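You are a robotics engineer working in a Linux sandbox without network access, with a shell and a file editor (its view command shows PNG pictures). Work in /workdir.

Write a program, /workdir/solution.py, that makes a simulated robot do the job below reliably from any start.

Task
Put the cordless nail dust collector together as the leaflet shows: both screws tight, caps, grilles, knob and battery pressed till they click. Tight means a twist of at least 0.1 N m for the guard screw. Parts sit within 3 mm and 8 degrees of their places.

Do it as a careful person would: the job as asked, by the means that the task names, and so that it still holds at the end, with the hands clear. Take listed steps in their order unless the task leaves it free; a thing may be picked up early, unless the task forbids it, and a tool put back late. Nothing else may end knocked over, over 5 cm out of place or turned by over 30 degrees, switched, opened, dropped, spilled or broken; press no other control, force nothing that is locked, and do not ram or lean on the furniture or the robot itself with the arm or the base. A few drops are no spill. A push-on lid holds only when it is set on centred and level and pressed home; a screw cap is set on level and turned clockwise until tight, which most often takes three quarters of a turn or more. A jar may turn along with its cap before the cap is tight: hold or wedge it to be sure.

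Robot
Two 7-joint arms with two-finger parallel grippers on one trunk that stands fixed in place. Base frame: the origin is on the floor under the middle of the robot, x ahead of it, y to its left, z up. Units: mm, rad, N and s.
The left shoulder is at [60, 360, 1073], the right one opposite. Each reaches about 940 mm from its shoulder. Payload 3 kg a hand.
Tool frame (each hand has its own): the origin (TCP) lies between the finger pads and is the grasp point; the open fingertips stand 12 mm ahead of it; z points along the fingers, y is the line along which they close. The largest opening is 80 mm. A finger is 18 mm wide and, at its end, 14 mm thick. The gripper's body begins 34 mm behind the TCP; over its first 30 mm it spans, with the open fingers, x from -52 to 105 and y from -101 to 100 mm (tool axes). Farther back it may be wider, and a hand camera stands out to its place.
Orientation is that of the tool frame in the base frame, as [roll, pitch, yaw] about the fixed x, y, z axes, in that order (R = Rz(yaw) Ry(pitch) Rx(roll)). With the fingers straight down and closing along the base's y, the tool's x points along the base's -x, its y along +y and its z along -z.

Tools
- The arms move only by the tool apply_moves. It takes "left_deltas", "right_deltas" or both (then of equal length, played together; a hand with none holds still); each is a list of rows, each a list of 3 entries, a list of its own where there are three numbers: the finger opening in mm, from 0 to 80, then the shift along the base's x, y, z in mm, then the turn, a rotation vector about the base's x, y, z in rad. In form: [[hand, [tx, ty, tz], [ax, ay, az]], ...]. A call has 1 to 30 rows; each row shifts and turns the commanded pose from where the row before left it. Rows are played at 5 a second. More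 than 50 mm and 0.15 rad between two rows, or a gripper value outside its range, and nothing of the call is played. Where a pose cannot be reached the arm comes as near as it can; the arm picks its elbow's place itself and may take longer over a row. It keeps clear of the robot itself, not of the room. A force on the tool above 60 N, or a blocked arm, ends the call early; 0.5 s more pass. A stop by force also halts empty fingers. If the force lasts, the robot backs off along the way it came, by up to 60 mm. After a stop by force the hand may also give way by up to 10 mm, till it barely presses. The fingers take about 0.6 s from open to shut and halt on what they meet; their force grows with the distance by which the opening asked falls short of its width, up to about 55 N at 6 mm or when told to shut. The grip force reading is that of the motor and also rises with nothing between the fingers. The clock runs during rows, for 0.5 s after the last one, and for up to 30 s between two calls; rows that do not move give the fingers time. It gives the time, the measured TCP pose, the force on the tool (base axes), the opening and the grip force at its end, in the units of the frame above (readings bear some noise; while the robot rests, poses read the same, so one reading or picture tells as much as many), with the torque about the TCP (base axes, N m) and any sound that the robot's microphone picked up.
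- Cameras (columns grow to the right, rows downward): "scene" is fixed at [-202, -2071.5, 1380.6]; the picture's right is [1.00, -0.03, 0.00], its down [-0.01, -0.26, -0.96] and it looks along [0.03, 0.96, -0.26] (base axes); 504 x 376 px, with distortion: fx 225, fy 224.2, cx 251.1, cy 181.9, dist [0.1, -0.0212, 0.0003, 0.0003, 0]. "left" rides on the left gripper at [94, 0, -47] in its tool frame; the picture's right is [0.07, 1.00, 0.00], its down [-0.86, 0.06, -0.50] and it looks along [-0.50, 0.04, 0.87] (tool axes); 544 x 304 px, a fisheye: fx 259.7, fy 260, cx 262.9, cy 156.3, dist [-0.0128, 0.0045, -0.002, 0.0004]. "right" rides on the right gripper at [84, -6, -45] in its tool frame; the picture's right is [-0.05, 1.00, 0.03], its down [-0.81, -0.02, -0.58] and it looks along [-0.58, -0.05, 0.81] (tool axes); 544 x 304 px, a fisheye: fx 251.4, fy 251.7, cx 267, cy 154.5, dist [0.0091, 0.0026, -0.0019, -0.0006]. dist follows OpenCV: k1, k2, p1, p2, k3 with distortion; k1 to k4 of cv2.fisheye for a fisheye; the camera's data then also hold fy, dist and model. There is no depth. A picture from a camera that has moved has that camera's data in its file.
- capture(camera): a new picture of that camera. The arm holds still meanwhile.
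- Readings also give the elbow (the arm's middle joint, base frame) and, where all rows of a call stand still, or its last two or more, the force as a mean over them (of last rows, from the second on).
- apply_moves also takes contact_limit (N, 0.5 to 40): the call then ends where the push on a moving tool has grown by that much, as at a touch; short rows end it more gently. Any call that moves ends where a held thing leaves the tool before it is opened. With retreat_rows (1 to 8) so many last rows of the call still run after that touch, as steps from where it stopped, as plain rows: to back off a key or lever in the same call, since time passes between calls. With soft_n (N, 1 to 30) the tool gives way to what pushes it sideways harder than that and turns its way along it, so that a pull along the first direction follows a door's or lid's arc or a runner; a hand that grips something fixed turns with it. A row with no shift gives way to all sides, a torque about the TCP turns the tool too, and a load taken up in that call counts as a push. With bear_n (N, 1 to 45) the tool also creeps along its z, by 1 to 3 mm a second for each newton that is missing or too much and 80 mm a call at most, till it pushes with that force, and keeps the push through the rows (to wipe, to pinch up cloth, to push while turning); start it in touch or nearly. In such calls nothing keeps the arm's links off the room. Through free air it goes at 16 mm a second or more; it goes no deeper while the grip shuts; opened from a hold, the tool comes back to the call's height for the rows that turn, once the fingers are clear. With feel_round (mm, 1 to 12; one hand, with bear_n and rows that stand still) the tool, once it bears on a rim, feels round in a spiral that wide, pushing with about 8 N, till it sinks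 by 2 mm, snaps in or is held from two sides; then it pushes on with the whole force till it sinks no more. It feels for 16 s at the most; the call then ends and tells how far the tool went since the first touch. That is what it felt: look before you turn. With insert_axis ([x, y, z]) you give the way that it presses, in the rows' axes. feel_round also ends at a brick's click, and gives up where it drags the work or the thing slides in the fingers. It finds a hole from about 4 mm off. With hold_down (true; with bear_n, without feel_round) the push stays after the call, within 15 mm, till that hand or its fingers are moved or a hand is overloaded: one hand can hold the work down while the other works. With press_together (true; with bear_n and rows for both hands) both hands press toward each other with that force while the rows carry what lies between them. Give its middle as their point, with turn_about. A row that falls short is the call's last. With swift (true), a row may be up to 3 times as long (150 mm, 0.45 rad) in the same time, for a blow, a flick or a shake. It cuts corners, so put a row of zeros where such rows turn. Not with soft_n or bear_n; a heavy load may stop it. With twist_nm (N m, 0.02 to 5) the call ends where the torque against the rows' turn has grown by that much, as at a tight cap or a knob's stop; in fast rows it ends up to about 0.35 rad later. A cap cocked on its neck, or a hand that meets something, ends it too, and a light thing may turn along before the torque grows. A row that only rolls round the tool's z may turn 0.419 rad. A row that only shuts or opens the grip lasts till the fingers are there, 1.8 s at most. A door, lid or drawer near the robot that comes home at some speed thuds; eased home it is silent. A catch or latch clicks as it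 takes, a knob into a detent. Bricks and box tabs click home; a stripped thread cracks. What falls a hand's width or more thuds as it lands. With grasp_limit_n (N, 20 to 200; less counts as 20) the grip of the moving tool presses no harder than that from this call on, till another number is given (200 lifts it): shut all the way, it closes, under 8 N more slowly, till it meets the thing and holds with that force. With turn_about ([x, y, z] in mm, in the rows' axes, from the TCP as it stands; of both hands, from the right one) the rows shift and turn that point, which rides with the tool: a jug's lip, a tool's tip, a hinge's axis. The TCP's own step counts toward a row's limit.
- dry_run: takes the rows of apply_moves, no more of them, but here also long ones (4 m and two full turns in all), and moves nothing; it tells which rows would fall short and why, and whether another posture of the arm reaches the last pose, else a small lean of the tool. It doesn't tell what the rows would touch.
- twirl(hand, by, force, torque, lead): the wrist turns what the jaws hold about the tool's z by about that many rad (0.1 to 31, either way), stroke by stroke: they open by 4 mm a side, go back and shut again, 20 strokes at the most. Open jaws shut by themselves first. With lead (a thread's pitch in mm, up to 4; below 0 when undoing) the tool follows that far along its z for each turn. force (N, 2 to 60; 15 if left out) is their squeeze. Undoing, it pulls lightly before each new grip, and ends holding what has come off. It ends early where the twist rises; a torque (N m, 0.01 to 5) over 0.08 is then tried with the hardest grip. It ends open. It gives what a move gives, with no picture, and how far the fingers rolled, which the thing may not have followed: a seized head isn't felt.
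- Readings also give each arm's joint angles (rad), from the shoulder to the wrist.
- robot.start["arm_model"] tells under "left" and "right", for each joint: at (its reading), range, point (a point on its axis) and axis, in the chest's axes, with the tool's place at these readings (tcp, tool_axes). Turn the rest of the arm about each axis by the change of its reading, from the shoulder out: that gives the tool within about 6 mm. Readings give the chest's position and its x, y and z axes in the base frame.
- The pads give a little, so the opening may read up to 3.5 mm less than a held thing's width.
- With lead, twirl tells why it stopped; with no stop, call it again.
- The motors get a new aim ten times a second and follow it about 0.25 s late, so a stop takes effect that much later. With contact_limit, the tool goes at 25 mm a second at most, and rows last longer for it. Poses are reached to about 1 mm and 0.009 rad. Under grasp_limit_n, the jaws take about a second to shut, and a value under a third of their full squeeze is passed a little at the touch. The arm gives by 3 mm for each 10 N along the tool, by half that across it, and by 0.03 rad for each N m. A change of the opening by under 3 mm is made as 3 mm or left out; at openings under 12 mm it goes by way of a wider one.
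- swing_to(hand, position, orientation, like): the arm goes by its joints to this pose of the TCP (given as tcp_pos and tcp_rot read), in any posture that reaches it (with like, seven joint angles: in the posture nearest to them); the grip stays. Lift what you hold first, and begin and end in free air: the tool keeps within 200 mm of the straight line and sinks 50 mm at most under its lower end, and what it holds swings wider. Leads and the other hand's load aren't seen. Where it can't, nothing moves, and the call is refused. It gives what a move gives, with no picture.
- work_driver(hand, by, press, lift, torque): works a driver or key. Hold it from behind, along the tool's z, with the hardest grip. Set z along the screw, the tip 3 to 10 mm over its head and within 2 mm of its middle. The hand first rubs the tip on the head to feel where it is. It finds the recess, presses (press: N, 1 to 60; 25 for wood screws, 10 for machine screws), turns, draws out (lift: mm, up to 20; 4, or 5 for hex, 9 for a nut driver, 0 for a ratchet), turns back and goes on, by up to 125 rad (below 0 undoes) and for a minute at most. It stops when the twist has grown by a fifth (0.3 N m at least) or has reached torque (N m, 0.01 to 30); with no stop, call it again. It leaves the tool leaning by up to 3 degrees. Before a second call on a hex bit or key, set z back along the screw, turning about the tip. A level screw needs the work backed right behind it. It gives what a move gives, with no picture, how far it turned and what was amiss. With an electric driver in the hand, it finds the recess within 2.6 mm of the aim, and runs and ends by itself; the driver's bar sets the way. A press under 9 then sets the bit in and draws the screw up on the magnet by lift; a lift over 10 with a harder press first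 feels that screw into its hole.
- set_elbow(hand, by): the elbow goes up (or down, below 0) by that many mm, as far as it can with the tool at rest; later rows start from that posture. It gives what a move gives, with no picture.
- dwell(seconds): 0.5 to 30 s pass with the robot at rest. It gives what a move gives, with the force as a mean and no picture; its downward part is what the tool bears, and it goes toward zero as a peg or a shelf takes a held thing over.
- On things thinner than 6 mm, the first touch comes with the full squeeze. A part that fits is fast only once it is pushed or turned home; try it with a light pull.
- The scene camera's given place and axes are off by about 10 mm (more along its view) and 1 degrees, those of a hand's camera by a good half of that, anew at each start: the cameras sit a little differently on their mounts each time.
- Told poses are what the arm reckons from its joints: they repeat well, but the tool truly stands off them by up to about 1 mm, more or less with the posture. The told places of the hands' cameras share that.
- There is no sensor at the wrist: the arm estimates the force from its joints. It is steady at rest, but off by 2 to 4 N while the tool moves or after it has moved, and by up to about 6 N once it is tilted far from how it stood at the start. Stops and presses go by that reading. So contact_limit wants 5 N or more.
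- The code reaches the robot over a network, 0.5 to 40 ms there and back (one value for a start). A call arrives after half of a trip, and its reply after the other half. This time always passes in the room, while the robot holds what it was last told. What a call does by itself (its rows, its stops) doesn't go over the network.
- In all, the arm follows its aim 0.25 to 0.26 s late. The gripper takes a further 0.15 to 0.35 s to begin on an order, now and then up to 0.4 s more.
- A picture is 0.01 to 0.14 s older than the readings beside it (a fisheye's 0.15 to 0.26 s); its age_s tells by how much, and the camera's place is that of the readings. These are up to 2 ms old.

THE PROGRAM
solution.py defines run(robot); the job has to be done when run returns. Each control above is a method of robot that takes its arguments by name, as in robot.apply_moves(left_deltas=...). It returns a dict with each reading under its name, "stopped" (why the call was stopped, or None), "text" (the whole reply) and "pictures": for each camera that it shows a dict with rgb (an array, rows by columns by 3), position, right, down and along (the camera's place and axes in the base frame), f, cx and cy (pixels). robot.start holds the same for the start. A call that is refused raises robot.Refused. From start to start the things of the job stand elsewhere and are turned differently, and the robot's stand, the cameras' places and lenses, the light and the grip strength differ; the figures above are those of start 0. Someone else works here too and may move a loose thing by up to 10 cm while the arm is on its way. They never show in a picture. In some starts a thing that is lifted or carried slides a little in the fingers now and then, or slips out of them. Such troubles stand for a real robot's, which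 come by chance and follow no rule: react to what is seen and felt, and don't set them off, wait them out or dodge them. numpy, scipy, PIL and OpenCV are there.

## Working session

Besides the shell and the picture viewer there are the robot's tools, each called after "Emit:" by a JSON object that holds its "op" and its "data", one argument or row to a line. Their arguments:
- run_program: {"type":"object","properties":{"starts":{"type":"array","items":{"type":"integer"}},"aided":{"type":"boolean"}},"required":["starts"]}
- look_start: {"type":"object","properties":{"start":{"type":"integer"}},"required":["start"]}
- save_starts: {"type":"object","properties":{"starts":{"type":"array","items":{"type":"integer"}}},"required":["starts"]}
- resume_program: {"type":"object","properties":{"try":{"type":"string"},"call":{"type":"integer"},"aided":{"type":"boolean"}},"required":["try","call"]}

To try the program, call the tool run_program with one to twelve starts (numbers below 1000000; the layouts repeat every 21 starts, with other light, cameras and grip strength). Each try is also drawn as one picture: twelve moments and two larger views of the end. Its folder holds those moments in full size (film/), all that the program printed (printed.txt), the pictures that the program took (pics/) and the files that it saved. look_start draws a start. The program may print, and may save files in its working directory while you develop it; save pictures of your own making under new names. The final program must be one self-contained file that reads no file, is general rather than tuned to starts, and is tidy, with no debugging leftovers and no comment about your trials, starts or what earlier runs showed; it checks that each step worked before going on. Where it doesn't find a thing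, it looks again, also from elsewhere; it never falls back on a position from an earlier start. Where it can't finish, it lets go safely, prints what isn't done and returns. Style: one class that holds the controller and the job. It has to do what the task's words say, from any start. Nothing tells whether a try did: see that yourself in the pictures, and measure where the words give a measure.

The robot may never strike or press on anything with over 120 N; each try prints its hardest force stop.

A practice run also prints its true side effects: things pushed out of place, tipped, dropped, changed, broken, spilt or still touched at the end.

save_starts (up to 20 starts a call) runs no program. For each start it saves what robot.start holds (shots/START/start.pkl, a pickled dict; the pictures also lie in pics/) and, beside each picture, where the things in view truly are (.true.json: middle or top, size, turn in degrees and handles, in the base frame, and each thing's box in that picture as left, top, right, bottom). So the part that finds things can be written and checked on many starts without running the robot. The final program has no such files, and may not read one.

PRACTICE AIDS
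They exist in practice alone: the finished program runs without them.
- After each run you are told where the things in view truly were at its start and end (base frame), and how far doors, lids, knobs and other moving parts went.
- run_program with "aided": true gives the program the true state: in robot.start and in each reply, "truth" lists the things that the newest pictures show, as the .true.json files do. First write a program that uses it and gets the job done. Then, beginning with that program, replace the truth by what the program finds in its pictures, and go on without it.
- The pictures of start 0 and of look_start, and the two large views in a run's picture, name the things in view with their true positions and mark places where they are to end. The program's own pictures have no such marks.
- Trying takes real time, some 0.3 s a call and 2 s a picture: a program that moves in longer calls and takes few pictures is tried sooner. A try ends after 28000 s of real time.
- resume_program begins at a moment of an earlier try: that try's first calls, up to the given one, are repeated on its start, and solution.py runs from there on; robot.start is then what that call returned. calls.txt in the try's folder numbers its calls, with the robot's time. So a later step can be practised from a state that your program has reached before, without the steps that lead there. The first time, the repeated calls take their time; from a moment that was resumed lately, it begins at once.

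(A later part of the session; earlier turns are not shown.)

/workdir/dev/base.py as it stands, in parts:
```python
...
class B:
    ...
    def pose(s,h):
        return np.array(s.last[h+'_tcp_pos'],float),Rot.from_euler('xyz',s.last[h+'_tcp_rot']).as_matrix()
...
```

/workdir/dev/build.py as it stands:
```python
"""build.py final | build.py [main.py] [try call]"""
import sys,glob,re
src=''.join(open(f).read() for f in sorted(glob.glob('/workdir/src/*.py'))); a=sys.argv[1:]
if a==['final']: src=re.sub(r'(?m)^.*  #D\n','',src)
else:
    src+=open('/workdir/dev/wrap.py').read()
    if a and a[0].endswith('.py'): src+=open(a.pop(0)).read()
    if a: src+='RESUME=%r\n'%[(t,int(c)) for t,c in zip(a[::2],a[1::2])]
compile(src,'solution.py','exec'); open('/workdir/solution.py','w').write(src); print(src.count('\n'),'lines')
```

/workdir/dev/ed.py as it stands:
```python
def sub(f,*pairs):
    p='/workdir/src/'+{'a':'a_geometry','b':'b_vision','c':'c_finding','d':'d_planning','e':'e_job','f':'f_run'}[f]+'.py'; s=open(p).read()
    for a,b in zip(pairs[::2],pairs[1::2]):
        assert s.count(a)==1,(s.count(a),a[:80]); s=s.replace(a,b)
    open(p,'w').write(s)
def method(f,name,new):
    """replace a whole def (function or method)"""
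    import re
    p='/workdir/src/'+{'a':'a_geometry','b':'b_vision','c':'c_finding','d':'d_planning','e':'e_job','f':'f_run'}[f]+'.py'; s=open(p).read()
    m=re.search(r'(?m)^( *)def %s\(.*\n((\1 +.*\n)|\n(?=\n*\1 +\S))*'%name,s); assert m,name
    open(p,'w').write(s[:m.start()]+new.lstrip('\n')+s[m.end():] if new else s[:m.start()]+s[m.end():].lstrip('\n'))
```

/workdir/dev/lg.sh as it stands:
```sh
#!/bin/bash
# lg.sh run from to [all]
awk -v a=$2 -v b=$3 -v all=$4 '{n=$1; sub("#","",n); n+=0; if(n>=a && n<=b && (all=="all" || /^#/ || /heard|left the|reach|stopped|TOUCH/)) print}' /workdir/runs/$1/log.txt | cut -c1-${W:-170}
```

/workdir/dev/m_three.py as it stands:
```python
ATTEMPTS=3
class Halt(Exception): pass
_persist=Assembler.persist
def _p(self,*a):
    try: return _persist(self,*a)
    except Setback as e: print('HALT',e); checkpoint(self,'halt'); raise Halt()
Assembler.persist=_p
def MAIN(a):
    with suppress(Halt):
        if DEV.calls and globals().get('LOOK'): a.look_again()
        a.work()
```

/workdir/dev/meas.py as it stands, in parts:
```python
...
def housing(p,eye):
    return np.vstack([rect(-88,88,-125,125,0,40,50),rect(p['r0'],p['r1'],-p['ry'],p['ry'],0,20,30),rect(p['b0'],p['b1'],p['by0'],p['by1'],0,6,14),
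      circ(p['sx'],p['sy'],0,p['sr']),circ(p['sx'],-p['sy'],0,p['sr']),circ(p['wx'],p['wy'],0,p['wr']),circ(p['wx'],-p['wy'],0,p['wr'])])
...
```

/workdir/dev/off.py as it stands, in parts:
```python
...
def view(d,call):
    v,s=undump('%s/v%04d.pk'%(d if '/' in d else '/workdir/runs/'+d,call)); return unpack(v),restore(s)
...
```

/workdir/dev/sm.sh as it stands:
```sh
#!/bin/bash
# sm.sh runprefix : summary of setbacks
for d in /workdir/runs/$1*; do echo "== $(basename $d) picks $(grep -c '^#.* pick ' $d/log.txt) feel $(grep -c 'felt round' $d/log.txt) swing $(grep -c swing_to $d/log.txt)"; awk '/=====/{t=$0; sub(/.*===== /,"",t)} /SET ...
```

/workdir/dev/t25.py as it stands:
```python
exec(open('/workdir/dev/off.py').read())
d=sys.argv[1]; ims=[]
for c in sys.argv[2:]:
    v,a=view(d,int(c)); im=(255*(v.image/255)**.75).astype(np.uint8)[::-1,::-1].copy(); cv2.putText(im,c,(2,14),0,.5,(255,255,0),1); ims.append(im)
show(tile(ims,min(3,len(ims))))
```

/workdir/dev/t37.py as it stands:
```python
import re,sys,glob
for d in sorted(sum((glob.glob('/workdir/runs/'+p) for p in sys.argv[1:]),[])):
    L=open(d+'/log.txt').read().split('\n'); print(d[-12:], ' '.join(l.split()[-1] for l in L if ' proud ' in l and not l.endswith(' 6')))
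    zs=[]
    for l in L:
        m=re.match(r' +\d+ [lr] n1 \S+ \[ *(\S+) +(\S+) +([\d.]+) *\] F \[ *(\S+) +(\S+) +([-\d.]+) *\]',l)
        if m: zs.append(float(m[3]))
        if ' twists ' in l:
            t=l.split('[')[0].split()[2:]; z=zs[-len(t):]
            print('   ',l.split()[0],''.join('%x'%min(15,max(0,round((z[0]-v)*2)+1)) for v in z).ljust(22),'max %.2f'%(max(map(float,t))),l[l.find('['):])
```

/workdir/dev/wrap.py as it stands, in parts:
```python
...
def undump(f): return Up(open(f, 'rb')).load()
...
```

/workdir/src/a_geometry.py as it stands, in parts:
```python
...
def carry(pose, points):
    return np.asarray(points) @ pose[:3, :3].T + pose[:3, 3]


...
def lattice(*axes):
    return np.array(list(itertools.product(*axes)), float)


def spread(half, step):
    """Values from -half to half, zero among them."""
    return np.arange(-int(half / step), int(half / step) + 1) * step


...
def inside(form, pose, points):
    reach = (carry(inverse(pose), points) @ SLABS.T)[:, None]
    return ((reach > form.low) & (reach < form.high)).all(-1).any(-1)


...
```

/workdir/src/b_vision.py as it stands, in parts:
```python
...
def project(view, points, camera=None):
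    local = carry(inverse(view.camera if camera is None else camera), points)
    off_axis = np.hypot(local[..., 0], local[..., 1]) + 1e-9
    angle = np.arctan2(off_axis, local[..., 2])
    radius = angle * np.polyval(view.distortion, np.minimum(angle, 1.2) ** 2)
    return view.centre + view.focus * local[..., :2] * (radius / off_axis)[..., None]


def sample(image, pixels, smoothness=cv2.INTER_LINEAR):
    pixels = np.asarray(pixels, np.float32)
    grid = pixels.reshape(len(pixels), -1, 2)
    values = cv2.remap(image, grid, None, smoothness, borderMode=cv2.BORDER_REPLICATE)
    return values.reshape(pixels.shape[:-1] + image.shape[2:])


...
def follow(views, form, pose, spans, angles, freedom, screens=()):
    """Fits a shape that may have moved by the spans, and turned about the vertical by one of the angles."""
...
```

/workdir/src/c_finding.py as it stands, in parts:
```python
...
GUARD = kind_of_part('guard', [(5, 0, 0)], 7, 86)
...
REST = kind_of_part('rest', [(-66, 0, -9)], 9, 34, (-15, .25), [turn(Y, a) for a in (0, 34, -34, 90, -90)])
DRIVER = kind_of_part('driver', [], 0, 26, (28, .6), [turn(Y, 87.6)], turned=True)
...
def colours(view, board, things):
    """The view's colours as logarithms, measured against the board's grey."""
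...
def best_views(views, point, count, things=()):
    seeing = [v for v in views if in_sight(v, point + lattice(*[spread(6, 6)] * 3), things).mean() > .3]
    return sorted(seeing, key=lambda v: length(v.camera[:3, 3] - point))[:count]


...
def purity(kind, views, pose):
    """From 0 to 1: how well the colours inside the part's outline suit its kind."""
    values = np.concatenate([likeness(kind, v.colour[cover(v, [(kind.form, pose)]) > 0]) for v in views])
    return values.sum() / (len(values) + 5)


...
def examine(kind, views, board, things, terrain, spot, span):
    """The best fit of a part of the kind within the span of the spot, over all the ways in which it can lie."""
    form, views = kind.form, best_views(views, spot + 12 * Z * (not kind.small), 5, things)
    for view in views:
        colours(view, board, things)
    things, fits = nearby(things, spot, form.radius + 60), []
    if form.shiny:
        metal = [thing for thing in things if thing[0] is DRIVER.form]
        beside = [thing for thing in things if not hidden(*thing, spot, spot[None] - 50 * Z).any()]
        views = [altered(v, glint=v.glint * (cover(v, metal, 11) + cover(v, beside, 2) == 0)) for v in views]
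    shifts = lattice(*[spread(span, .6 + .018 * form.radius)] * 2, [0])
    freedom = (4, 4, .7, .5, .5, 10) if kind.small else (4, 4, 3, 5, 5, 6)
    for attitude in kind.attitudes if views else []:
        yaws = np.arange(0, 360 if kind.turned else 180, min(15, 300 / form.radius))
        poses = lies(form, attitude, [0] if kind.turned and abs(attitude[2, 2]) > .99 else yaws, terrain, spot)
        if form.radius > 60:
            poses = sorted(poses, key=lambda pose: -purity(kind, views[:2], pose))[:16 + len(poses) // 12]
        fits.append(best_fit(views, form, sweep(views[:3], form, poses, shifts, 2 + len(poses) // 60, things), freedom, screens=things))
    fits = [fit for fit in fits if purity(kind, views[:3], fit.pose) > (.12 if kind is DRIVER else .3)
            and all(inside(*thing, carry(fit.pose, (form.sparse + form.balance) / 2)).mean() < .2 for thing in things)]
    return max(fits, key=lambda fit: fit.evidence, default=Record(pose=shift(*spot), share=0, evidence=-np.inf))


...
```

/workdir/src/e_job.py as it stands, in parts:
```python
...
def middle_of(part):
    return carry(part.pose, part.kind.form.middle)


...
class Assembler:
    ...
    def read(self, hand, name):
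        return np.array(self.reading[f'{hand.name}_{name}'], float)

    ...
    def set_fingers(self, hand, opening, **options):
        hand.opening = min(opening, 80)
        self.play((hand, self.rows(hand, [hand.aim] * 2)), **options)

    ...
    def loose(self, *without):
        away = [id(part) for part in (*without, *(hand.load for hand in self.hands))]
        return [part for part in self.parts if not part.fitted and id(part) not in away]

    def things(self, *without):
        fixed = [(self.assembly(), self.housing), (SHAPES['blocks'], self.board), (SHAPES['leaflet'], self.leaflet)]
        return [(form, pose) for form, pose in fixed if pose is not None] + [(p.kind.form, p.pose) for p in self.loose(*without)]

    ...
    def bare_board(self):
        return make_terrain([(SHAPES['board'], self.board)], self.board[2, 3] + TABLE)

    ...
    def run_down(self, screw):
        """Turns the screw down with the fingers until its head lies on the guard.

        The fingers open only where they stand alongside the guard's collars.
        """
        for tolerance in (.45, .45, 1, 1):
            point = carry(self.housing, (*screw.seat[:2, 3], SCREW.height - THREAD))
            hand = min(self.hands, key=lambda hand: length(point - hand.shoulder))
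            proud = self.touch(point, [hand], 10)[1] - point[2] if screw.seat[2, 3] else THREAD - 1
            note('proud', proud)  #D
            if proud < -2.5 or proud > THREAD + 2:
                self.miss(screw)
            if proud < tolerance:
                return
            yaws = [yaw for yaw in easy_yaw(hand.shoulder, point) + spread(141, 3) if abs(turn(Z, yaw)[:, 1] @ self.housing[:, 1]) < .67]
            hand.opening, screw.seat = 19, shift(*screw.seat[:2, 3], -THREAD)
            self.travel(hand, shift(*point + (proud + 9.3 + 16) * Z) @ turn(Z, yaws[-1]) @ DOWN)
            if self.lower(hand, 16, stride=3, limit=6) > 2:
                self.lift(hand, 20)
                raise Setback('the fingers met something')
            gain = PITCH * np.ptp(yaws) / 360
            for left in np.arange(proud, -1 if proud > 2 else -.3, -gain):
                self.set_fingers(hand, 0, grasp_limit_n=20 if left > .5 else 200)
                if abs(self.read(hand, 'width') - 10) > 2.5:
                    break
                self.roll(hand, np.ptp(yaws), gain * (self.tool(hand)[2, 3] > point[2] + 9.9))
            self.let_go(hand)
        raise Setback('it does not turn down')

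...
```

Emit:
{"op": "run_program", "data": {
  "starts": [42,5,11,14,6,13,18],
  "aided": true
}}

```text
start 42: the program ran to its end; ended at 1456 s after 796 calls; force stops 0; side effects: none; picture: runs/046_start42/film.png
truly, at the start (base frame, mm): fan guard middle [845.0, 90.0, 743.0], turned -101.0 degrees; fan wheel middle [699.0, 218.0, 740.0], turned 81.0 degrees; filter cartridge middle [784.0, -404.0, 741.0], turned -28.0 degrees; fan wheel middle [740.0, 46.0, 740.0], turned 20.0 degrees; filter cartridge middle [692.0, -511.0, 741.0], turned 131.0 degrees; wrist rest middle [563.0, 171.0, 736.0], turned -103.0 degrees; hub cap middle [604.0, 52.0, 736.0], turned 11.0 degrees; filter grille middle [790.0, -662.0, 735.0], turned -99.0 degrees; hub cap middle [590.0, -63.0, 736.0], turned 50.0 degrees; guard screw middle [776.0, -599.0, 735.0], turned -29.0 degrees; filter grille middle [693.0, -635.0, 736.0], turned -125.0 degrees; speed knob middle [760.0, -548.0, 739.0], turned 26.0 degrees; battery pack middle [573.0, -247.0, 741.0], turned 74.0 degrees; cross screwdriver middle [589.0, -491.0, 746.0], turned -94.0 degrees; dust collector housing middle [730.0, -211.0, 757.0], turned -94.0 degrees; dust collector board middle [725.0, -210.0, 733.0], turned -94.0 degrees
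truly, at the end (base frame, mm): fan guard middle [735.0, -211.0, 785.0], turned -94.0 degrees; filter cartridge middle [732.0, -253.0, 787.0], turned 86.0 degrees; filter cartridge middle [738.0, -171.0, 787.0], turned -94.0 degrees; wrist rest middle [664.0, -207.0, 780.0], turned 86.0 degrees; guard screw middle [741.0, -118.0, 773.0], turned 43.0 degrees; filter grille middle [732.0, -253.0, 795.0], turned -94.0 degrees; guard screw middle [728.0, -305.0, 773.0], turned -133.0 degrees; filter grille middle [738.0, -171.0, 795.0], turned -94.0 degrees; speed knob middle [804.0, -146.0, 782.0], turned 59.0 degrees; battery pack middle [796.0, -256.0, 773.0], turned -94.0 degrees; cross screwdriver middle [590.0, -492.0, 746.0], turned -95.0 degrees; dust collector housing middle [730.0, -211.0, 757.0], turned -94.0 degrees; dust collector board middle [725.0, -210.0, 733.0], turned -94.0 degrees
sim 1456 real 2297 cpu 227 calls 796 rss 532

start 5: the program ran to its end; ended at 1328 s after 750 calls; force stops 0; side effects: none; picture: runs/046_start5/film.png
truly, at the start (base frame, mm): fan guard middle [858.0, 258.0, 752.0], turned -177.0 degrees; fan wheel middle [678.0, 312.0, 749.0], turned -41.0 degrees; filter cartridge middle [851.0, -279.0, 750.0], turned -143.0 degrees; fan wheel middle [721.0, 169.0, 749.0], turned -64.0 degrees; filter cartridge middle [884.0, -379.0, 750.0], turned -143.0 degrees; wrist rest middle [609.0, 205.0, 759.0], turned 128.0 degrees; hub cap middle [781.0, 90.0, 745.0], turned 175.0 degrees; filter grille middle [902.0, -491.0, 746.0], turned 89.0 degrees; hub cap middle [550.0, 219.0, 745.0], turned -138.0 degrees; filter grille middle [775.0, -459.0, 746.0], turned -37.0 degrees; speed knob middle [614.0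, -189.0, 748.0], turned 161.0 degrees; battery pack middle [772.0, -341.0, 750.0], turned 138.0 degrees; cross screwdriver middle [651.0, -381.0, 756.0], turned -85.0 degrees; dust collector housing middle [745.0, -82.0, 767.0], turned -85.0 degrees; dust collector board middle [740.0, -82.0, 742.0], turned -85.0 degrees
truly, at the end (base frame, mm): fan guard middle [751.0, -89.0, 794.0], turned -86.0 degrees; filter cartridge middle [754.0, -130.0, 796.0], turned -86.0 degrees; filter cartridge middle [748.0, -48.0, 796.0], turned -86.0 degrees; wrist rest middle [680.0, -95.0, 790.0], turned 94.0 degrees; filter grille middle [754.0, -130.0, 805.0], turned 94.0 degrees; guard screw middle [744.0, 5.0, 783.0], turned 73.0 degrees; filter grille middle [748.0, -48.0, 805.0], turned -85.0 degrees; speed knob middle [810.0, -15.0, 791.0], turned 174.0 degrees; battery pack middle [818.0, -124.0, 782.0], turned -86.0 degrees; cross screwdriver middle [654.0, -382.0, 756.0], turned -85.0 degrees
sim 1328 real 2302 cpu 176 calls 750 rss 539

start 11: the program ran to its end; ended at 1321 s after 722 calls; force stops 0; side effects: none; picture: runs/046_start11/film.png
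truly, at the start (base frame, mm): fan guard middle [918.0, 192.0, 754.0], turned 143.0 degrees; fan wheel middle [733.0, 252.0, 751.0], turned -33.0 degrees; filter cartridge middle [840.0, -296.0, 751.0], turned -98.0 degrees; fan wheel middle [628.0, 31.0, 751.0], turned 160.0 degrees; filter cartridge middle [765.0, -408.0, 751.0], turned 130.0 degrees; wrist rest middle [617.0, 195.0, 757.0], turned 75.0 degrees; hub cap middle [809.0, 65.0, 747.0], turned 40.0 degrees; guard screw middle [599.0, -45.0, 746.0], turned 128.0 degrees; filter grille middle [795.0, -503.0, 747.0], turned -99.0 degrees; hub cap middle [748.0, 46.0, 747.0], turned -79.0 degrees; guard screw middle [764.0, -312.0, 746.0], turned 156.0 degrees; filter grille middle [705.0, -499.0, 747.0], turned 155.0 degrees; speed knob middle [590.0, -241.0, 750.0], turned 142.0 degrees; battery pack middle [610.0, -151.0, 752.0], turned 100.0 degrees; cross screwdriver middle [601.0, -382.0, 757.0], turned -96.0 degrees; dust collector housing middle [749.0, -105.0, 768.0], turned -96.0 degrees
truly, at the end (base frame, mm): fan guard middle [743.0, -105.0, 796.0], turned 83.0 degrees; filter cartridge middle [748.0, -64.0, 797.0], turned -97.0 degrees; filter cartridge middle [738.0, -146.0, 797.0], turned 83.0 degrees; wrist rest middle [672.0, -96.0, 791.0], turned 83.0 degrees; guard screw middle [755.0, -12.0, 784.0], turned 63.0 degrees; filter grille middle [748.0, -64.0, 806.0], turned -97.0 degrees; guard screw middle [731.0, -198.0, 784.0], turned -108.0 degrees; filter grille middle [738.0, -146.0, 806.0], turned 83.0 degrees; speed knob middle [815.0, -44.0, 793.0], turned 115.0 degrees; battery pack middle [801.0, -153.0, 783.0], turned 83.0 degrees; cross screwdriver middle [597.0,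 -384.0, 757.0], turned -95.0 degrees
sim 1321 real 2455 cpu 166 calls 722 rss 548

start 14: the program ran to its end; ended at 1419 s after 788 calls; force stops 0; side effects: none; picture: runs/046_start14/film.png
truly, at the start (base frame, mm): fan guard middle [856.0, 222.0, 745.0], turned 94.0 degrees; fan wheel middle [713.0, 308.0, 742.0], turned 117.0 degrees; filter cartridge middle [863.0, -275.0, 742.0], turned -179.0 degrees; fan wheel middle [724.0, 213.0, 742.0], turned 133.0 degrees; filter cartridge middle [901.0, -369.0, 742.0], turned -69.0 degrees; wrist rest middle [637.0, 229.0, 751.0], turned 94.0 degrees; hub cap middle [762.0, 368.0, 738.0], turned -87.0 degrees; guard screw middle [665.0, -228.0, 737.0], turned -130.0 degrees; filter grille middle [881.0, -464.0, 738.0], turned -152.0 degrees; hub cap middle [598.0, 121.0, 738.0], turned 67.0 degrees; guard screw middle [630.0, -182.0, 737.0], turned -1.0 degrees; filter grille middle [785.0, -251.0, 738.0], turned -174.0 degrees; speed knob middle [727.0, -338.0, 741.0], turned -173.0 degrees; battery pack middle [612.0, -65.0, 743.0], turned 63.0 degrees; cross screwdriver middle [674.0, -370.0, 748.0], turned -86.0 degrees; dust collector housing middle [771.0, -71.0, 759.0], turned -86.0 degrees
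truly, at the end (base frame, mm): fan guard middle [775.0, -70.0, 787.0], turned 95.0 degrees; filter cartridge middle [772.0, -30.0, 788.0], turned -85.0 degrees; filter cartridge middle [779.0, -111.0, 788.0], turned -85.0 degrees; wrist rest middle [704.0, -77.0, 782.0], turned 95.0 degrees; guard screw middle [784.0, -164.0, 775.0], turned -126.0 degrees; filter grille middle [772.0, -30.0, 797.0], turned 95.0 degrees; guard screw middle [767.0, 23.0, 775.0], turned 36.0 degrees; filter grille middle [779.0, -111.0, 797.0], turned 95.0 degrees; speed knob middle [833.0, 5.0, 784.0], turned -179.0 degrees; battery pack middle [843.0, -105.0, 774.0], turned -86.0 degrees; cross screwdriver middle [677.0, -371.0, 748.0], turned -86.0 degrees
sim 1419 real 2495 cpu 236 calls 788 rss 535

start 6: the program ran to its end; ended at 935 s after 437 calls; force stops 1, the hardest at 60 N; side effects: dx board hangs over the edge; picture: runs/046_start6/film.png
truly, at the start (base frame, mm): fan guard middle [797.0, 142.0, 752.0], turned 85.0 degrees; fan wheel middle [717.0, 307.0, 749.0], turned 20.0 degrees; filter cartridge middle [808.0, -310.0, 750.0], turned -176.0 degrees; fan wheel middle [561.0, 3.0, 749.0], turned -66.0 degrees; filter cartridge middle [787.0, -422.0, 750.0], turned -79.0 degrees; wrist rest middle [563.0, 181.0, 757.0], turned 94.0 degrees; filter grille middle [817.0, -501.0, 746.0], turned -96.0 degrees; hub cap middle [577.0, -184.0, 745.0], turned -154.0 degrees; guard screw middle [743.0, -513.0, 744.0], turned -2.0 degrees; filter grille middle [698.0, -564.0, 746.0], turned 49.0 degrees; speed knob middle [720.0, -316.0, 748.0], turned 159.0 degrees; battery pack middle [786.0, -565.0, 750.0], turned 164.0 degrees; cross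 screwdriver middle [587.0, -417.0, 756.0], turned -91.0 degrees; dust collector housing middle [714.0, -130.0, 767.0], turned -91.0 degrees; dust collector board middle [709.0, -130.0, 742.0], turned -91.0 degrees
truly, at the end (base frame, mm): fan guard middle [616.0, -126.0, 794.0], turned 89.0 degrees; fan wheel middle [616.0, -85.0, 761.0], turned -80.0 degrees; filter cartridge middle [706.0, -306.0, 750.0], turned -176.0 degrees; fan wheel middle [614.0, -167.0, 761.0], turned -97.0 degrees; filter cartridge middle [686.0, -418.0, 750.0], turned -79.0 degrees; wrist rest middle [459.0, 185.0, 757.0], turned 94.0 degrees; hub cap middle [616.0, -85.0, 776.0], turned 101.0 degrees; guard screw middle [613.0, -220.0, 783.0], turned -120.0 degrees; filter grille middle [719.0, -496.0, 746.0], turned -96.0 degrees; hub cap middle [614.0, -167.0, 776.0], turned 95.0 degrees; guard screw middle [617.0, -32.0, 783.0], turned 74.0 degrees; filter grille middle [599.0, -561.0, 746.0], turned 50.0 degrees; speed knob middle [618.0, -312.0, 748.0], turned 159.0 degrees; battery pack middle [687.0, -561.0, 750.0], turned 164.0 degrees; cross screwdriver middle [484.0, -415.0, 756.0], turned -90.0 degrees; dust collector housing middle [610.0, -126.0, 767.0], turned -91.0 degrees
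HALT it is no longer there
sim 934 real 1471 cpu 183 calls 437 rss 539

start 13: the program ran to its end; ended at 1555 s after 815 calls; force stops 0; side effects: none; picture: runs/046_start13/film.png
truly, at the start (base frame, mm): fan guard middle [837.0, 154.0, 747.0], turned 84.0 degrees; fan wheel middle [738.0, 253.0, 744.0], turned -129.0 degrees; filter cartridge middle [749.0, -376.0, 745.0], turned -72.0 degrees; fan wheel middle [721.0, 66.0, 744.0], turned 98.0 degrees; filter cartridge middle [857.0, -438.0, 745.0], turned 30.0 degrees; wrist rest middle [649.0, 179.0, 753.0], turned -25.0 degrees; hub cap middle [610.0, 155.0, 740.0], turned -151.0 degrees; guard screw middle [818.0, -478.0, 739.0], turned 67.0 degrees; filter grille middle [799.0, -550.0, 740.0], turned 109.0 degrees; hub cap middle [635.0, 1.0, 740.0], turned 153.0 degrees; guard screw middle [871.0, -541.0, 739.0], turned 41.0 degrees; filter grille middle [694.0, -523.0, 740.0], turned -109.0 degrees; speed knob middle [587.0, -148.0, 743.0], turned -9.0 degrees; battery pack middle [872.0, -108.0, 745.0], turned 101.0 degrees; cross screwdriver middle [604.0, -412.0, 750.0], turned -93.0 degrees; dust collector housing middle [740.0, -129.0, 761.0], turned -93.0 degrees
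truly, at the end (base frame, mm): fan guard middle [745.0, -131.0, 789.0], turned 87.0 degrees; filter cartridge middle [747.0, -90.0, 791.0], turned -93.0 degrees; filter cartridge middle [742.0, -172.0, 791.0], turned 87.0 degrees; wrist rest middle [673.0, -126.0, 784.0], turned -93.0 degrees; guard screw middle [750.0, -37.0, 777.0], turned 61.0 degrees; filter grille middle [742.0, -172.0, 799.0], turned 87.0 degrees; guard screw middle [739.0, -225.0, 777.0], turned 13.0 degrees; filter grille middle [747.0, -90.0, 799.0], turned -93.0 degrees; speed knob middle [812.0, -65.0, 786.0], turned 34.0 degrees; battery pack middle [806.0, -175.0, 776.0], turned -94.0 degrees; cross screwdriver middle [605.0, -414.0, 750.0], turned -94.0 degrees
sim 1555 real 2535 cpu 304 calls 815 rss 539

start 18: the program ran to its end; ended at 1441 s after 780 calls; force stops 0; side effects: none; picture: runs/046_start18/film.png
truly, at the start (base frame, mm): fan guard middle [839.0, 240.0, 739.0], turned 74.0 degrees; fan wheel middle [715.0, 333.0, 736.0], turned 141.0 degrees; filter cartridge middle [792.0, -238.0, 737.0], turned 113.0 degrees; fan wheel middle [564.0, 14.0, 736.0], turned 104.0 degrees; filter cartridge middle [787.0, -325.0, 737.0], turned 88.0 degrees; wrist rest middle [632.0, 262.0, 746.0], turned 86.0 degrees; hub cap middle [593.0, -107.0, 732.0], turned 128.0 degrees; filter grille middle [810.0, -431.0, 733.0], turned -13.0 degrees; hub cap middle [584.0, 313.0, 732.0], turned 154.0 degrees; filter grille middle [647.0, -455.0, 733.0], turned 10.0 degrees; speed knob middle [650.0, -343.0, 735.0], turned 99.0 degrees; battery pack middle [721.0, -377.0, 737.0], turned -76.0 degrees; cross screwdriver middle [579.0, -336.0, 743.0], turned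 -94.0 degrees; dust collector housing middle [720.0, -55.0, 754.0], turned -94.0 degrees; dust collector board middle [715.0, -55.0, 729.0], turned -94.0 degrees
truly, at the end (base frame, mm): fan guard middle [725.0, -55.0, 781.0], turned 86.0 degrees; filter cartridge middle [729.0, -15.0, 783.0], turned 86.0 degrees; filter cartridge middle [723.0, -96.0, 783.0], turned 86.0 degrees; wrist rest middle [654.0, -50.0, 777.0], turned 86.0 degrees; guard screw middle [732.0, 39.0, 770.0], turned 43.0 degrees; filter grille middle [723.0, -96.0, 792.0], turned -94.0 degrees; guard screw middle [718.0, -149.0, 770.0], turned 62.0 degrees; filter grille middle [729.0, -15.0, 792.0], turned -94.0 degrees; speed knob middle [794.0, 10.0, 778.0], turned -91.0 degrees; battery pack middle [786.0, -100.0, 768.0], turned 87.0 degrees; cross screwdriver middle [580.0, -337.0, 743.0], turned -95.0 degrees
sim 1441 real 2387 cpu 256 calls 780 rss 538
```

```bash
cd /workdir; dev/sm.sh 046; python3 dev/t37.py '046*'; grep -c drag runs/046*/log.txt; grep -n "=====" runs/046_start6/log.txt | tail -3
```

```text
== 046_start11 picks 17 feel 5 swing 2
== 046_start13 picks 19 feel 3 swing 0
[fit cap 1] #100 SETBACK it is no longer there
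[fit battery 1] #637 SETBACK it slipped out of the fingers
[fit battery 1] #668 SETBACK it slipped out of the fingers
== 046_start14 picks 18 feel 1 swing 0
[fit grille 1] #508 SETBACK it slipped out of the fingers
== 046_start18 picks 20 feel 1 swing 0
[fit grille 1] #543 SETBACK it slipped out of the fingers
[fit battery 1] #631 SETBACK it slipped out of the fingers
== 046_start42 picks 22 feel 0 swing 0
[tighten the screws] #416 SETBACK it slipped out of the fingers
== 046_start5 picks 17 feel 2 swing 0
== 046_start6 picks 8 feel 1 swing 0
[tighten the screws] #385 SETBACK it is no longer there
[tighten the screws] #411 SETBACK it is no longer there
[tighten the screws] #437 SETBACK it is no longer there
/046_start11 0.13 0.03
    #403 100111111110001123     max 0.64 [-0.   0.6  0.7  1.9  1.2  0.  -1.7]
    #432 1111111112233333       max 0.55 [-0.3  0.3  0.6  2.2  1.3  0.5 -2. ]
/046_start13 -0.40 -0.10
    #453 111111222              max 0.79 [-0.1  0.4  0.1  2.   1.   1.1 -2.2]
    #484 1000000011111001332    max 0.40 [ 0.2  0.4  0.4  1.9  1.7  0.1 -2.1]
/046_start14 0.09 -0.07
    #386 1111                   max 0.53 [ 0.   0.8  0.5  1.4  0.6  1.1 -1.9]
    #415 11111111111123333      max 0.55 [-0.2  0.4  0.6  2.   1.5  0.3 -2. ]
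/046_start18 0.35 -0.11
    #420 1111113333333333333    max 0.61 [ 0.6  0.7  0.1  1.7  0.9 -0.1 -0.9]
    #449 11111134443333333      max 0.60 [-0.3  0.5  0.7  2.   1.3  0.2 -1.9]
/046_start42 0.29 -0.01
    #476 111165555555777777     max 0.33 [-0.7  0.5  0.8  2.   1.3  0.1 -1.9]
    #507 111111111113333333     max 0.49 [-0.3  0.7  0.8  1.9  1.  -0.2 -1.5]
s/046_start5 0.08 0.22
    #428 111111111123333333333  max 0.69 [ 0.3  0.3  0.1  2.1  1.9  0.2 -2.1]
    #443 111                    max 0.97 [ 0.   0.7  0.   1.5  0.7  1.6 -2.3]
    #471 1111111112444434       max 0.77 [ 0.3  0.4  0.2  1.9  1.5  0.4 -1.9]
s/046_start6 -0.09 -0.09
runs/046_start11/log.txt:0
runs/046_start13/log.txt:0
runs/046_start14/log.txt:4
runs/046_start18/log.txt:0
runs/046_start42/log.txt:0
runs/046_start5/log.txt:0
runs/046_start6/log.txt:0
332:#274 ===== fit screw 2
446:#381 ===== tighten the screws
503:#437 ===== halt
```

```bash
cd /workdir && W=190 dev/lg.sh 046_start6 380 440 | grep -E "driver|SETB|=====" ; grep -n "60" runs/046_start6/log.txt | grep -i "stop\|above" | cut -c1-330; python3 dev/t25.py 046_start6 383 385 411
```

```text
#381 ===== tighten the screws
#385 inspect 0.13 driver@[ 493. -402.  751.] err[ 8.9 12.8 -4.6] t85/0
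#385 SETBACK it is no longer there
#406 find driver 0.72 0.15 0.11 driver@[ 484. -410.  751.] err[-0.4  4.9 -4.6] t87/0
#411 inspect 0.13 driver@[ 493. -402.  751.] err[ 8.8 12.5 -4.8] t84/0
#411 SETBACK it is no longer there
#432 find driver 0.72 0.13 0.11 driver@[ 484. -410.  752.] err[-0.4  4.8 -4.5] t87/0
#437 inspect 0.13 driver@[ 493. -402.  752.] err[ 8.7 12.7 -4.3] t85/0
#437 SETBACK it is no longer there
#437 ===== halt
185:  146 r n3 t321/600 [614.8 -86.5 787.3] F [2. 1. 2.] M0.10 w15.5/66 bear_=12 feel_=3 the right tool went since the first touch: [-1.0, -2.4, -4.1]|stopped in row 3 (right hand): it sank and bears again, or is held from two sides; the commanded pose is now the measured one
318:  262 r n2 t522/923 [617.4 -32.  802.6] F [ 2. -2.  0.] M0.14 w0.0/0 |stopped in row 1 (right hand): the force on the tool passed its limit at 60 N (the readings are from after the stop); the commanded pose is now the measured one
```

View /workdir/v/a.png

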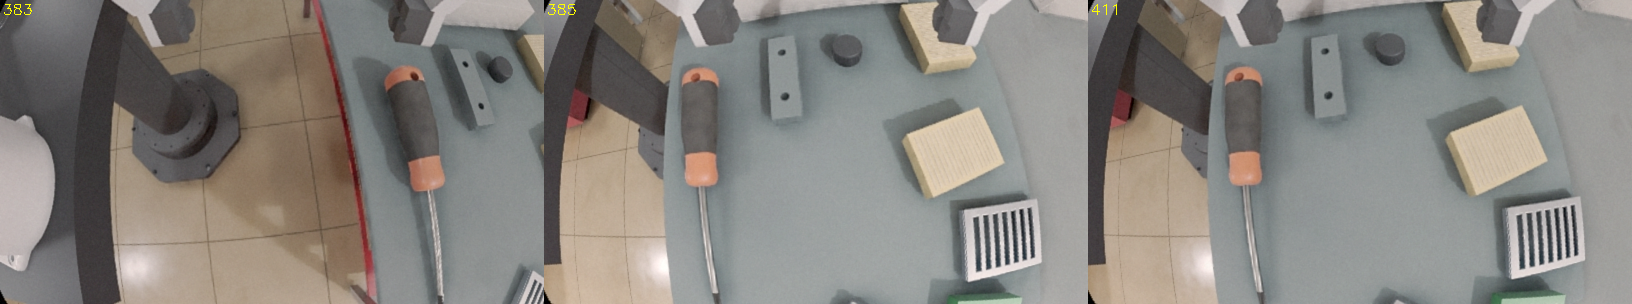

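```bash
cd /workdir && cat > dev/t36.py <<'E'
exec(open('/workdir/dev/off.py').read())
for d in sorted(glob.glob('runs/04[356]*')):
    L=[l for l in open(d+'/log.txt')] if os.path.exists(d+'/log.txt') else []
    cs=[int(l.split()[0][1:]) for l in L if 'inspect' in l and 'driver' in l][:1]
    for c in cs:
        if not os.path.exists(d+'/v%04d.pk'%(c-2)): continue
        V=[view(d,k)[0] for k in (c-2,c)]; a=view(d,c)[1]; p=[p for p in a.parts if p.kind is DRIVER]
        if not p: continue
        p=p[0]; th=a.things(p)
        for v in V: colours(v,a.board,th)
        f=follow(V,DRIVER.form,p.pose,(8,8,0),[0],(4,4,3,5,5,6),th)
        pts=carry(f.pose,lattice(spread(5,1),spread(5,1),np.arange(104,118)))
        ch=[np.median(sample(v.colour,project(v,pts)),0)@np.exp(2j*np.pi*np.arange(3)/3) for v in V]
        print(d[5:],'%.2f pur %.2f'%(f.share,purity(DRIVER,V,f.pose)),np.degrees(np.angle(ch)).round(),np.abs(ch))
E
python3 dev/t36.py; W=200 dev/lg.sh 046_start6 250 274 all
```

```text
043_start1 0.75 pur 0.38 [32. 33.] [0.79 0.77]
043_start10 0.77 pur 0.43 [28. 30.] [0.79 0.83]
043_start12 0.79 pur 0.34 [33. 34.] [0.62 0.65]
043_start14 0.73 pur 0.39 [34. 35.] [0.74 0.79]
043_start20 0.73 pur 0.36 [36. 37.] [0.63 0.66]
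043_start8 0.75 pur 0.37 [32. 34.] [0.74 0.76]
043_start9 0.74 pur 0.39 [29. 31.] [0.69 0.74]
045_start15 0.74 pur 0.40 [31. 32.] [0.67 0.73]
045_start17 0.77 pur 0.35 [31. 33.] [0.6  0.66]
045_start19 0.63 pur 0.41 [22. 28.] [1.01 0.94]
045_start3 0.75 pur 0.42 [22. 23.] [0.78 0.82]
046_start11 0.74 pur 0.41 [29. 32.] [0.77 0.79]
046_start13 0.79 pur 0.35 [24. 25.] [0.62 0.66]
046_start14 0.73 pur 0.39 [34. 34.] [0.74 0.78]
046_start18 0.73 pur 0.40 [20. 24.] [0.9  0.91]
046_start42 0.77 pur 0.37 [29. 31.] [0.61 0.7 ]
046_start5 0.76 pur 0.38 [31. 32.] [0.65 0.66]
046_start6 0.76 pur 0.30 [19. 21.] [0.61 0.65]
  250 r n2 t502/887 [617.  -33.1 801. ] F [ 2. -1.  1.] M0.00 w9.2/18 grasp=20 
  251 r n9 t504/895 [616.9 -32.9 800.5] F [ 2. -1.  2.] M-0.07 w9.2/18 
  252 r n2 t505/896 [617.  -32.9 800.5] F [ 2. -1.  1.] M-0.07 w17.5/0 
  253 r n12 t508/898 [617.3 -33.3 807.7] F [ 0. -1.  2.] M-0.05 w17.5/0 
  254 r n2 t509/899 [617.5 -33.2 799.8] F [ 1. -0.  3.] M0.05 w17.5/0 conta=8 
  255 r n2 t510/902 [617.4 -33.3 800. ] F [ 0. -2.  2.] M0.05 w9.2/18 grasp=20 
  256 r n9 t513/909 [617.  -32.6 799.7] F [-1. -1.  1.] M-0.08 w9.2/17 
  257 r n2 t514/911 [617.6 -32.4 800.6] F [ 1. -0. -0.] M0.01 w17.5/0 
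  258 r n12 t517/913 [617.2 -32.7 807.5] F [ 1. -2.  1.] M0.05 w17.5/0 
  259 r n2 t518/914 [617.4 -32.7 800.2] F [2. 0. 1.] M0.01 w17.5/0 conta=8 
  260 r n2 t519/916 [617.1 -32.9 800.3] F [ 0. -0.  1.] M-0.03 w9.2/66 grasp=200 
  261 r n9 t521/922 [617.3 -32.1 800.5] F [3. 2. 2.] M-0.07 w7.9/66 
  262 r n2 t522/923 [617.4 -32.  802.6] F [ 2. -2.  0.] M0.14 w0.0/0 |stopped in row 1 (right hand): the force on the tool passed its limit at 60 N (the readings are from after the stop); the commande
  263 r n12 t525/925 [617.9 -33.7 807.1] F [ 2. -2.  2.] M-0.09 w17.2/0 
  264 r n2 t526/926 [617.2 -32.8 800.3] F [ 1. -1.  1.] M0.13 w17.2/0 conta=8 
  265 r n2 t527/928 [617.2 -33.3 800.4] F [-1. -3.  3.] M0.17 w7.6/66 grasp=200 
  266 r n9 t530/934 [617.9 -33.8 800.3] F [ 2. -4.  1.] M0.02 w7.9/66 
  267 r n2 t531/936 [617.6 -33.4 799.4] F [ 1. -2.  1.] M-0.09 w16.8/0 
  268 r n12 t534/938 [617.  -33.  807.3] F [ 1. -0.  2.] M-0.11 w16.8/0 
  269 r n2 t535/938 [617.2 -32.8 799.8] F [2. 0. 0.] M0.05 w16.8/0 conta=8 
  270 r n2 t536/940 [617.2 -32.7 799.9] F [2. 0. 0.] M0.06 w24.8/0 
  271 r n2 t537/942 [617.  -33.  823.2] F [ 2. -1.  0.] M0.08 w24.8/0 
  272 r n5 t539/943 [618.  -32.9 827.1] F [ 2. -1.  1.] M0.06 w0.0/50 
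  273 r n5 t540/944 [617.4 -33.3 805.7] F [ 1. -0.  2.] M0.01 w0.0/50 conta=8 
  274 r n8 t542/947 [617.5 -33.5 802.2] F [ 0. -1.  3.] M-0.04 w0.0/50 conta=6 |TOUCH6
#274 proud -0.09
#274 ===== fit screw 2
```

```bash
cd /workdir && cat > dev/t36.py <<'E'
exec(open('/workdir/dev/off.py').read())
d='046_start6'; c=385
V=[view(d,k)[0] for k in (c-2,c)]; a=view(d,c)[1]; p=[p for p in a.parts if p.kind is DRIVER][0]; th=a.things(p); spot=middle_of(p)
print(spot, a.board[:3,3], a.housing[:3,3], len(best_views(V,spot+12*Z,5,th)))
_b=best_fit
def best_fit(views,form,poses,*r,**k):
    f=_b(views,form,poses,*r,**k); print('fit',f.share,carry(f.pose,form.middle),f.pose[:3,2],purity(DRIVER,views,f.pose),[inside(*t, carry(f.pose, (form.sparse + form.balance) / 2)).mean().round(2) for t in th]); return f
print(examine(DRIVER,V,a.board,th,a.bare_board(),spot,20).share)
print([(q.kind.name,middle_of(q).round()) for q in a.loose()])
E
python3 dev/t36.py
```

```text
[ 483.63 -409.94  754.07] [ 610.01 -127.39  782.29] [ 609.51 -125.92  782.29] 2
fit 0.1280793716662949 [ 492.86 -402.22  751.45] [-0.98  0.15  0.09] 0.37637079286059316 [np.float64(0.0), np.float64(0.0), np.float64(0.0), np.float64(0.0), np.float64(0.0), np.float64(0.0), np.float64(0.0), np.float64(0.0), np.float64(0.0), np.float64(0.0)]
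0.1280793716662949
[('driver', array([ 484., -410.,  754.])), ('rest', array([459., 184., 757.])), ('battery', array([ 683., -561.,  750.])), ('filter', array([ 684., -419.,  750.])), ('filter', array([ 704., -306.,  750.])), ('grille', array([ 595., -561.,  746.])), ('grille', array([ 714., -497.,  746.])), ('knob', array([ 617., -313.,  748.]))]
```

```bash
cd /workdir && cat > /tmp/e.py <<'E'
exec(open('/workdir/dev/ed.py').read())
sub('c', "        if form.radius > 60:\n            poses = sorted(", "        if kind in (GUARD, REST):\n            poses = sorted(")
sub('e', "        for tolerance in (.45, .45, 1, 1):\n", "        for tolerance, squeeze in ((.45, 20), (.45, 30), (1, 40), (1, 40)):\n",
 """            for left in np.arange(proud, -1 if proud > 2 else -.3, -gain):
                self.set_fingers(hand, 0, grasp_limit_n=20 if left > .5 else 200)
""", """            for _ in np.arange(proud, -1 if proud > 2 else -.3, -gain):
                self.set_fingers(hand, 0, grasp_limit_n=squeeze)
""")
E
python3 /tmp/e.py; sed -i 's/^print(examine(DRIVER.*/t=time.time(); print(examine(DRIVER,V,a.board,th,a.bare_board(),spot,20).share, time.time()-t, len(lies(DRIVER.form,DRIVER.attitudes[0],np.arange(0,360,3),a.bare_board(),spot)))/' dev/t36.py;  python3 dev/t36.py | cut -c1-150
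```

```text
[ 483.63 -409.94  754.07] [ 610.01 -127.39  782.29] [ 609.51 -125.92  782.29] 2
fit 0.754684006502442 [ 483.49 -410.06  752.44] [0.01 1.   0.06] 0.2978093085884453 [np.float64(0.0), np.float64(0.0), np.float64(0.0), np.float64(0.0
0.754684006502442 3.5451865196228027 524
[('driver', array([ 484., -410.,  754.])), ('rest', array([459., 184., 757.])), ('battery', array([ 683., -561.,  750.])), ('filter', array([ 684., -4
```

```bash
cd /workdir && cat > dev/t38.py <<'E'
"""per task: sounds, press result"""
import re,sys,glob
for d in sorted(sum((glob.glob('/workdir/runs/'+p) for p in sys.argv[1:]),[])):
    T=open(d+'/log.txt').read().split('===== ')[1:]; out=[]
    for t in T:
        n=t.split('\n')[0]; s=re.findall(r'heard: ([^|\n]*)',t); p=re.findall(r'pressed (\S+)',t)
        if s or p: out.append('%s:%s%s%s'%(n.replace('fit ','')[:3],'F'*t.count('felt round'),'+'.join(x[:4].replace('snap','*') for x in s),','.join('%.1f'%float(x) for x in p)))
    print(d.split('start')[1],*out)
E
python3 dev/t38.py '046*'; W=150 dev/lg.sh 046_start14 0 999 | grep -A1 drag;  W=150 dev/lg.sh 046_start42 408 420 all; python3 dev/build.py dev/m_three.py
```

```text
11 cap:*-0.3 cap:F*-0.1 gua:-0.2 fil:F-0.5 fil:-0.5 gri:F*-0.4 gri:*-0.3 bat:*0.2 kno:F*-0.5 res:F-0.2
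13 cap:*-0.6 cap:*-0.9 gua:0.1 fil:-0.9 fil:-1.0 gri:F*-0.8 gri:F*-0.9 bat:F*-0.2 kno:*-1.0 res:-0.2
14 cap:*-0.4 cap:*0.1 gua:-0.1 fil:-0.8 fil:-0.8 gri:*-0.4 gri:*-0.5 bat:*0.0 kno:*-0.8 res:-0.0
18 cap:*-0.0 cap:F*0.1 gua:0.4 fil:-0.8 fil:-0.6 gri:*-0.2 gri:*0.2 bat:*1.2 kno:*-0.7 res:0.1
42 cap:*-0.4 cap:*-0.4 gua:0.1 fil:-0.3 fil:-0.5 gri:*-0.0 gri:*-0.3 bat:*1.6 kno:*-0.6 res:-0.0
5 cap:F*-0.2 cap:*-0.2 gua:0.5 fil:0.1 fil:0.0 gri:*-0.4 gri:F*-0.4 bat:*1.6 kno:*-0.8 res:0.0
6 cap:*-0.6 cap:F*-0.4 gua:0.1
#564 drag grille 3.01 [ 0.9 -0.4  0. ]
  567 r n8 t1079/1872 [ 696.7 -255.3  755.7] F [ 2. -1. -1.] M-0.02 w0.0/50 conta=6 TOUCH8
--
#576 drag grille 3.01 [ 0.9 -0.4  0. ]
  579 r n8 t1097/1904 [ 699.2 -256.4  755.5] F [-1. -1.  1.] M0.05 w0.0/47 conta=6 TOUCH5
--
#587 drag grille 1.51 [1.  0.1 0. ]
  590 r n8 t1115/1935 [ 705.2 -262.3  755.9] F [ 0. -1. -0.] M0.04 w0.0/50 conta=6 TOUCH7
--
#598 drag grille 1.51 [ 0.9 -0.4  0. ]
  601 r n8 t1132/1965 [ 708.7 -259.6  755.7] F [-1. -1.  1.] M0.01 w0.0/49 conta=6 TOUCH7
  409 r n10 t807/1225 [ 703.2 -459.   868.3] F [ 0. -0. -1.] M0.02 w79.9/0 
#410 inspect 0.74 driver@[ 589. -487.  744.] err[ 0.2  4.3 -2.2] t87/0
#410 plan driver 1.10 right 0 direct <[ 594. -421.  750.] [-37.   3.] 85> <[ 729. -307.  949.] [48. 14.] 106>
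  411 r n8 t812/1232 [ 594.3 -421.   782.1] F [ 0.  0. -1.] M0.04 w40.7/0 
#412 pick driver right <[ 594. -421.  750.] [-37.   3.] 85> 0.51 119 [-0.5  0.8 -0.1] driver@[ 589. -487.  745.] err[ 0.2  4.3 -1.1] t88/0
  413 r n7 t814/1234 [ 594.8 -421.1  749.5] F [-0.  0. -0.] M0.25 w40.7/0 conta=8 
  414 r n2 t815/1236 [ 594.9 -421.1  749.6] F [-0.  0. -0.] M0.26 w32.8/37 grasp=200 
  415 r n3 t816/1238 [ 594.1 -421.3  773.8] F [-1.  1. -3.] M0.06 w32.8/37 
  416 r n21 t818/1241 [ 606.7 -414.   837.1] F [-0. -0. -0.] M-0.01 w0.0/23 stopped in row 6 (right hand): the held thing left the tool; the commanded
#416 SETBACK it slipped out of the fingers
  417 r n19 t824/1245 [ 607.8 -562.7  927.8] F [-1. -2. -2.] M-0.05 w79.6/0 
  419 r n10 t826/1248 [ 626.2 -314.   908. ] F [-2. -2. -2.] M-0.01 w79.6/0 
2025 lines
```

```bash
cd /workdir && for s in 42 5; do awk '/===== fit battery/{p=1} /===== fit knob/{p=0} p' runs/046_start$s/log.txt | tail -22 | cut -c1-150 | grep -v "housing 5"; done; python3 - <<'E'
exec(open('/workdir/dev/off.py').read())
for d in sorted(glob.glob('runs/04[356]*')):
    for f in sorted(glob.glob(d+'/v*.pk'))[::-1][:6]:
        T={t['name']:t for t in undump(f)[0]['truth']}
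        if 'battery pack' in T and 'fan guard' in T: print(d[14:],T['battery pack']['centre'][2]-T['fan guard']['centre'][2],T['battery pack']['tilt'],end='; '); break
E
```

```text
  691 r n15 t1285/2013 [ 796.7 -256.3  802.9] F [-0. -0. -8.] M0.05 w59.8/37 conta=7 TOUCH10
#691 lowered [ 0.4 -0.  11.8] of 24.00
  692 r n1 t1286/2016 [ 796.5 -256.3  803.1] F [ 0. -1. -2.] M0.05 w59.8/36 
  693 r n1 t1287/2018 [ 796.6 -256.1  800.3] F [ 1. -1. -1.] M0.07 w59.8/37 
  694 r n1 t1288/2020 [ 796.3 -256.5  799.3] F [1. 0. 4.] M0.10 w59.8/36 
  695 r n1 t1288/2022 [ 796.3 -256.5  798.4] F [-0. -0.  7.] M0.12 w59.8/37 
  696 r n1 t1289/2025 [ 796.1 -256.5  798.2] F [ 1. -0. 10.] M0.05 w59.8/37 
  697 r n1 t1290/2027 [ 796.4 -256.1  797.8] F [-0. -0. 11.] M0.02 w59.8/37 
  698 r n2 t1291/2030 [ 796.7 -256.   797.8] F [ 3. -0. -8.] M0.01 w59.8/37 
#698 pushed [0.4 0.3 6.7]
  699 r n2 t1292/2034 [ 796.7 -256.   797.8] F [-1. -0. -4.] M0.02 w67.7/0 
  700 r n2 t1293/2035 [ 796.4 -256.5  824.3] F [ 0. -1. -2.] M0.15 w67.7/0 
#701 seated 0.83 49 [-0.1 -0.1  6.2  0.   0.8  0. ] battery@[ 796. -257.  772.] err[-0.1 -0.5 -5.8] t0/1
  702 r n6 t1296/2038 [ 795.8 -256.5  848.7] F [ 0.  1. -3.] M-0.05 w0.0/29 
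  703 r n8 t1298/2040 [ 795.8 -256.5  813.4] F [-1.  2. -1.] M0.06 w0.0/29 conta=8 
  704 r n1 t1298/2042 [ 795.8 -256.5  813.4] F [-1.  2.  5.] M0.08 w0.0/29 
  705 r n1 t1299/2044 [ 795.8 -256.5  813.2] F [-4.  2. 12.] M0.07 w0.0/29 
  706 r n1 t1300/2046 [ 794.8 -256.8  808.6] F [-1.  1. 11.] M0.12 w0.0/29 heard: snap
  707 r n2 t1301/2049 [ 795.6 -256.8  810.3] F [-0.  2. -2.] M0.07 w0.0/29 
#707 pressed 1.59 ['snap']
  708 r n2 t1302/2050 [ 795.8 -256.4  840.5] F [ 0.  1. -2.] M0.01 w0.0/28 
  649 r n1 t1176/2019 [ 731.5 -132.3  814. ] F [ 4. -1.  8.] M0.20 w59.5/34 
  650 r n1 t1176/2022 [ 731.4 -132.2  812. ] F [ 4. -1.  8.] M0.20 w59.5/34 
  651 r n1 t1177/2024 [ 731.3 -132.3  809.4] F [4. 0. 8.] M0.22 w59.5/34 
  652 r n1 t1178/2027 [ 731.5 -132.5  808.9] F [ 2. -0. 13.] M0.22 w59.5/34 
  653 r n1 t1179/2030 [ 731.6 -132.5  808.9] F [ 1. -0. 14.] M0.22 w59.5/34 
  654 r n1 t1179/2032 [ 731.7 -132.5  808.9] F [ 5. -2.  1.] M0.25 w59.5/34 
#654 pushed [ 1.  -0.7  8.8]
  655 r n2 t1181/2035 [ 730.5 -131.5  808.6] F [2. 0. 0.] M0.20 w67.4/0 
  656 r n2 t1182/2036 [ 730.5 -131.9  833.5] F [ 1.  0. -2.] M0.07 w67.4/0 
#657 seated 0.91 51 [ 0.2 -0.5  8.2  0.1  1.  -0.3] battery@[ 730. -132.  781.] err[-0.8  0.1 -9.1] t0/1
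  658 r n5 t1184/2039 [ 730.1 -131.7  855.9] F [ 1. -0. -1.] M0.14 w0.0/26 
  659 r n8 t1187/2042 [ 730.3 -132.   825. ] F [1. 2. 0.] M0.29 w0.0/27 conta=8 TOUCH8
  660 r n1 t1188/2045 [ 730.2 -132.   824.9] F [1. 1. 7.] M0.31 w0.0/27 
  661 r n1 t1188/2047 [ 729.4 -131.9  824.5] F [-2.  0. 13.] M0.28 w0.0/26 
  662 r n1 t1189/2050 [ 728.8 -131.9  823.4] F [-2. -0. 18.] M0.32 w0.0/27 
  663 r n1 t1190/2052 [ 728.8 -131.9  823. ] F [-3. -1. 24.] M0.32 w0.0/27 
  664 r n1 t1191/2055 [ 728.5 -131.9  821.7] F [-1.  0. 27.] M0.36 w0.0/27 
  665 r n1 t1191/2058 [ 728.2 -132.3  817.9] F [-2. -1. 28.] M0.28 w0.0/26 heard: snap
  666 r n2 t1192/2060 [ 729.2 -132.   817.5] F [-0.  1. -1.] M0.19 w0.0/26 
#666 pressed 1.62 ['snap']
  667 r n2 t1193/2061 [ 729.9 -132.1  847.8] F [ 0.  0. -2.] M0.31 w0.0/26 
1 -13.0 0; 10 -13.0 0; 11 -776.0 90; 12 -13.0 0; 14 -44.0 90; 15 -31.0 0; 20 -13.0 0; 3 -44.0 90; 42 -2.0 90; 5 -2.0 90; 8 -13.0 1; 9 -13.0 1; 11 -44.0 90; 14 -44.0 90; 15 -12.0 1; 17 -13.0 0; 19 -13.0 0; 3 -13.0 0; 42 -44.0 90; 5 -44.0 90; 11 -13.0 0; 13 -13.0 0; 14 -13.0 1; 18 -13.0 0; 42 -12.0 0; 5 -12.0 0; 6 -44.0 90; 
```

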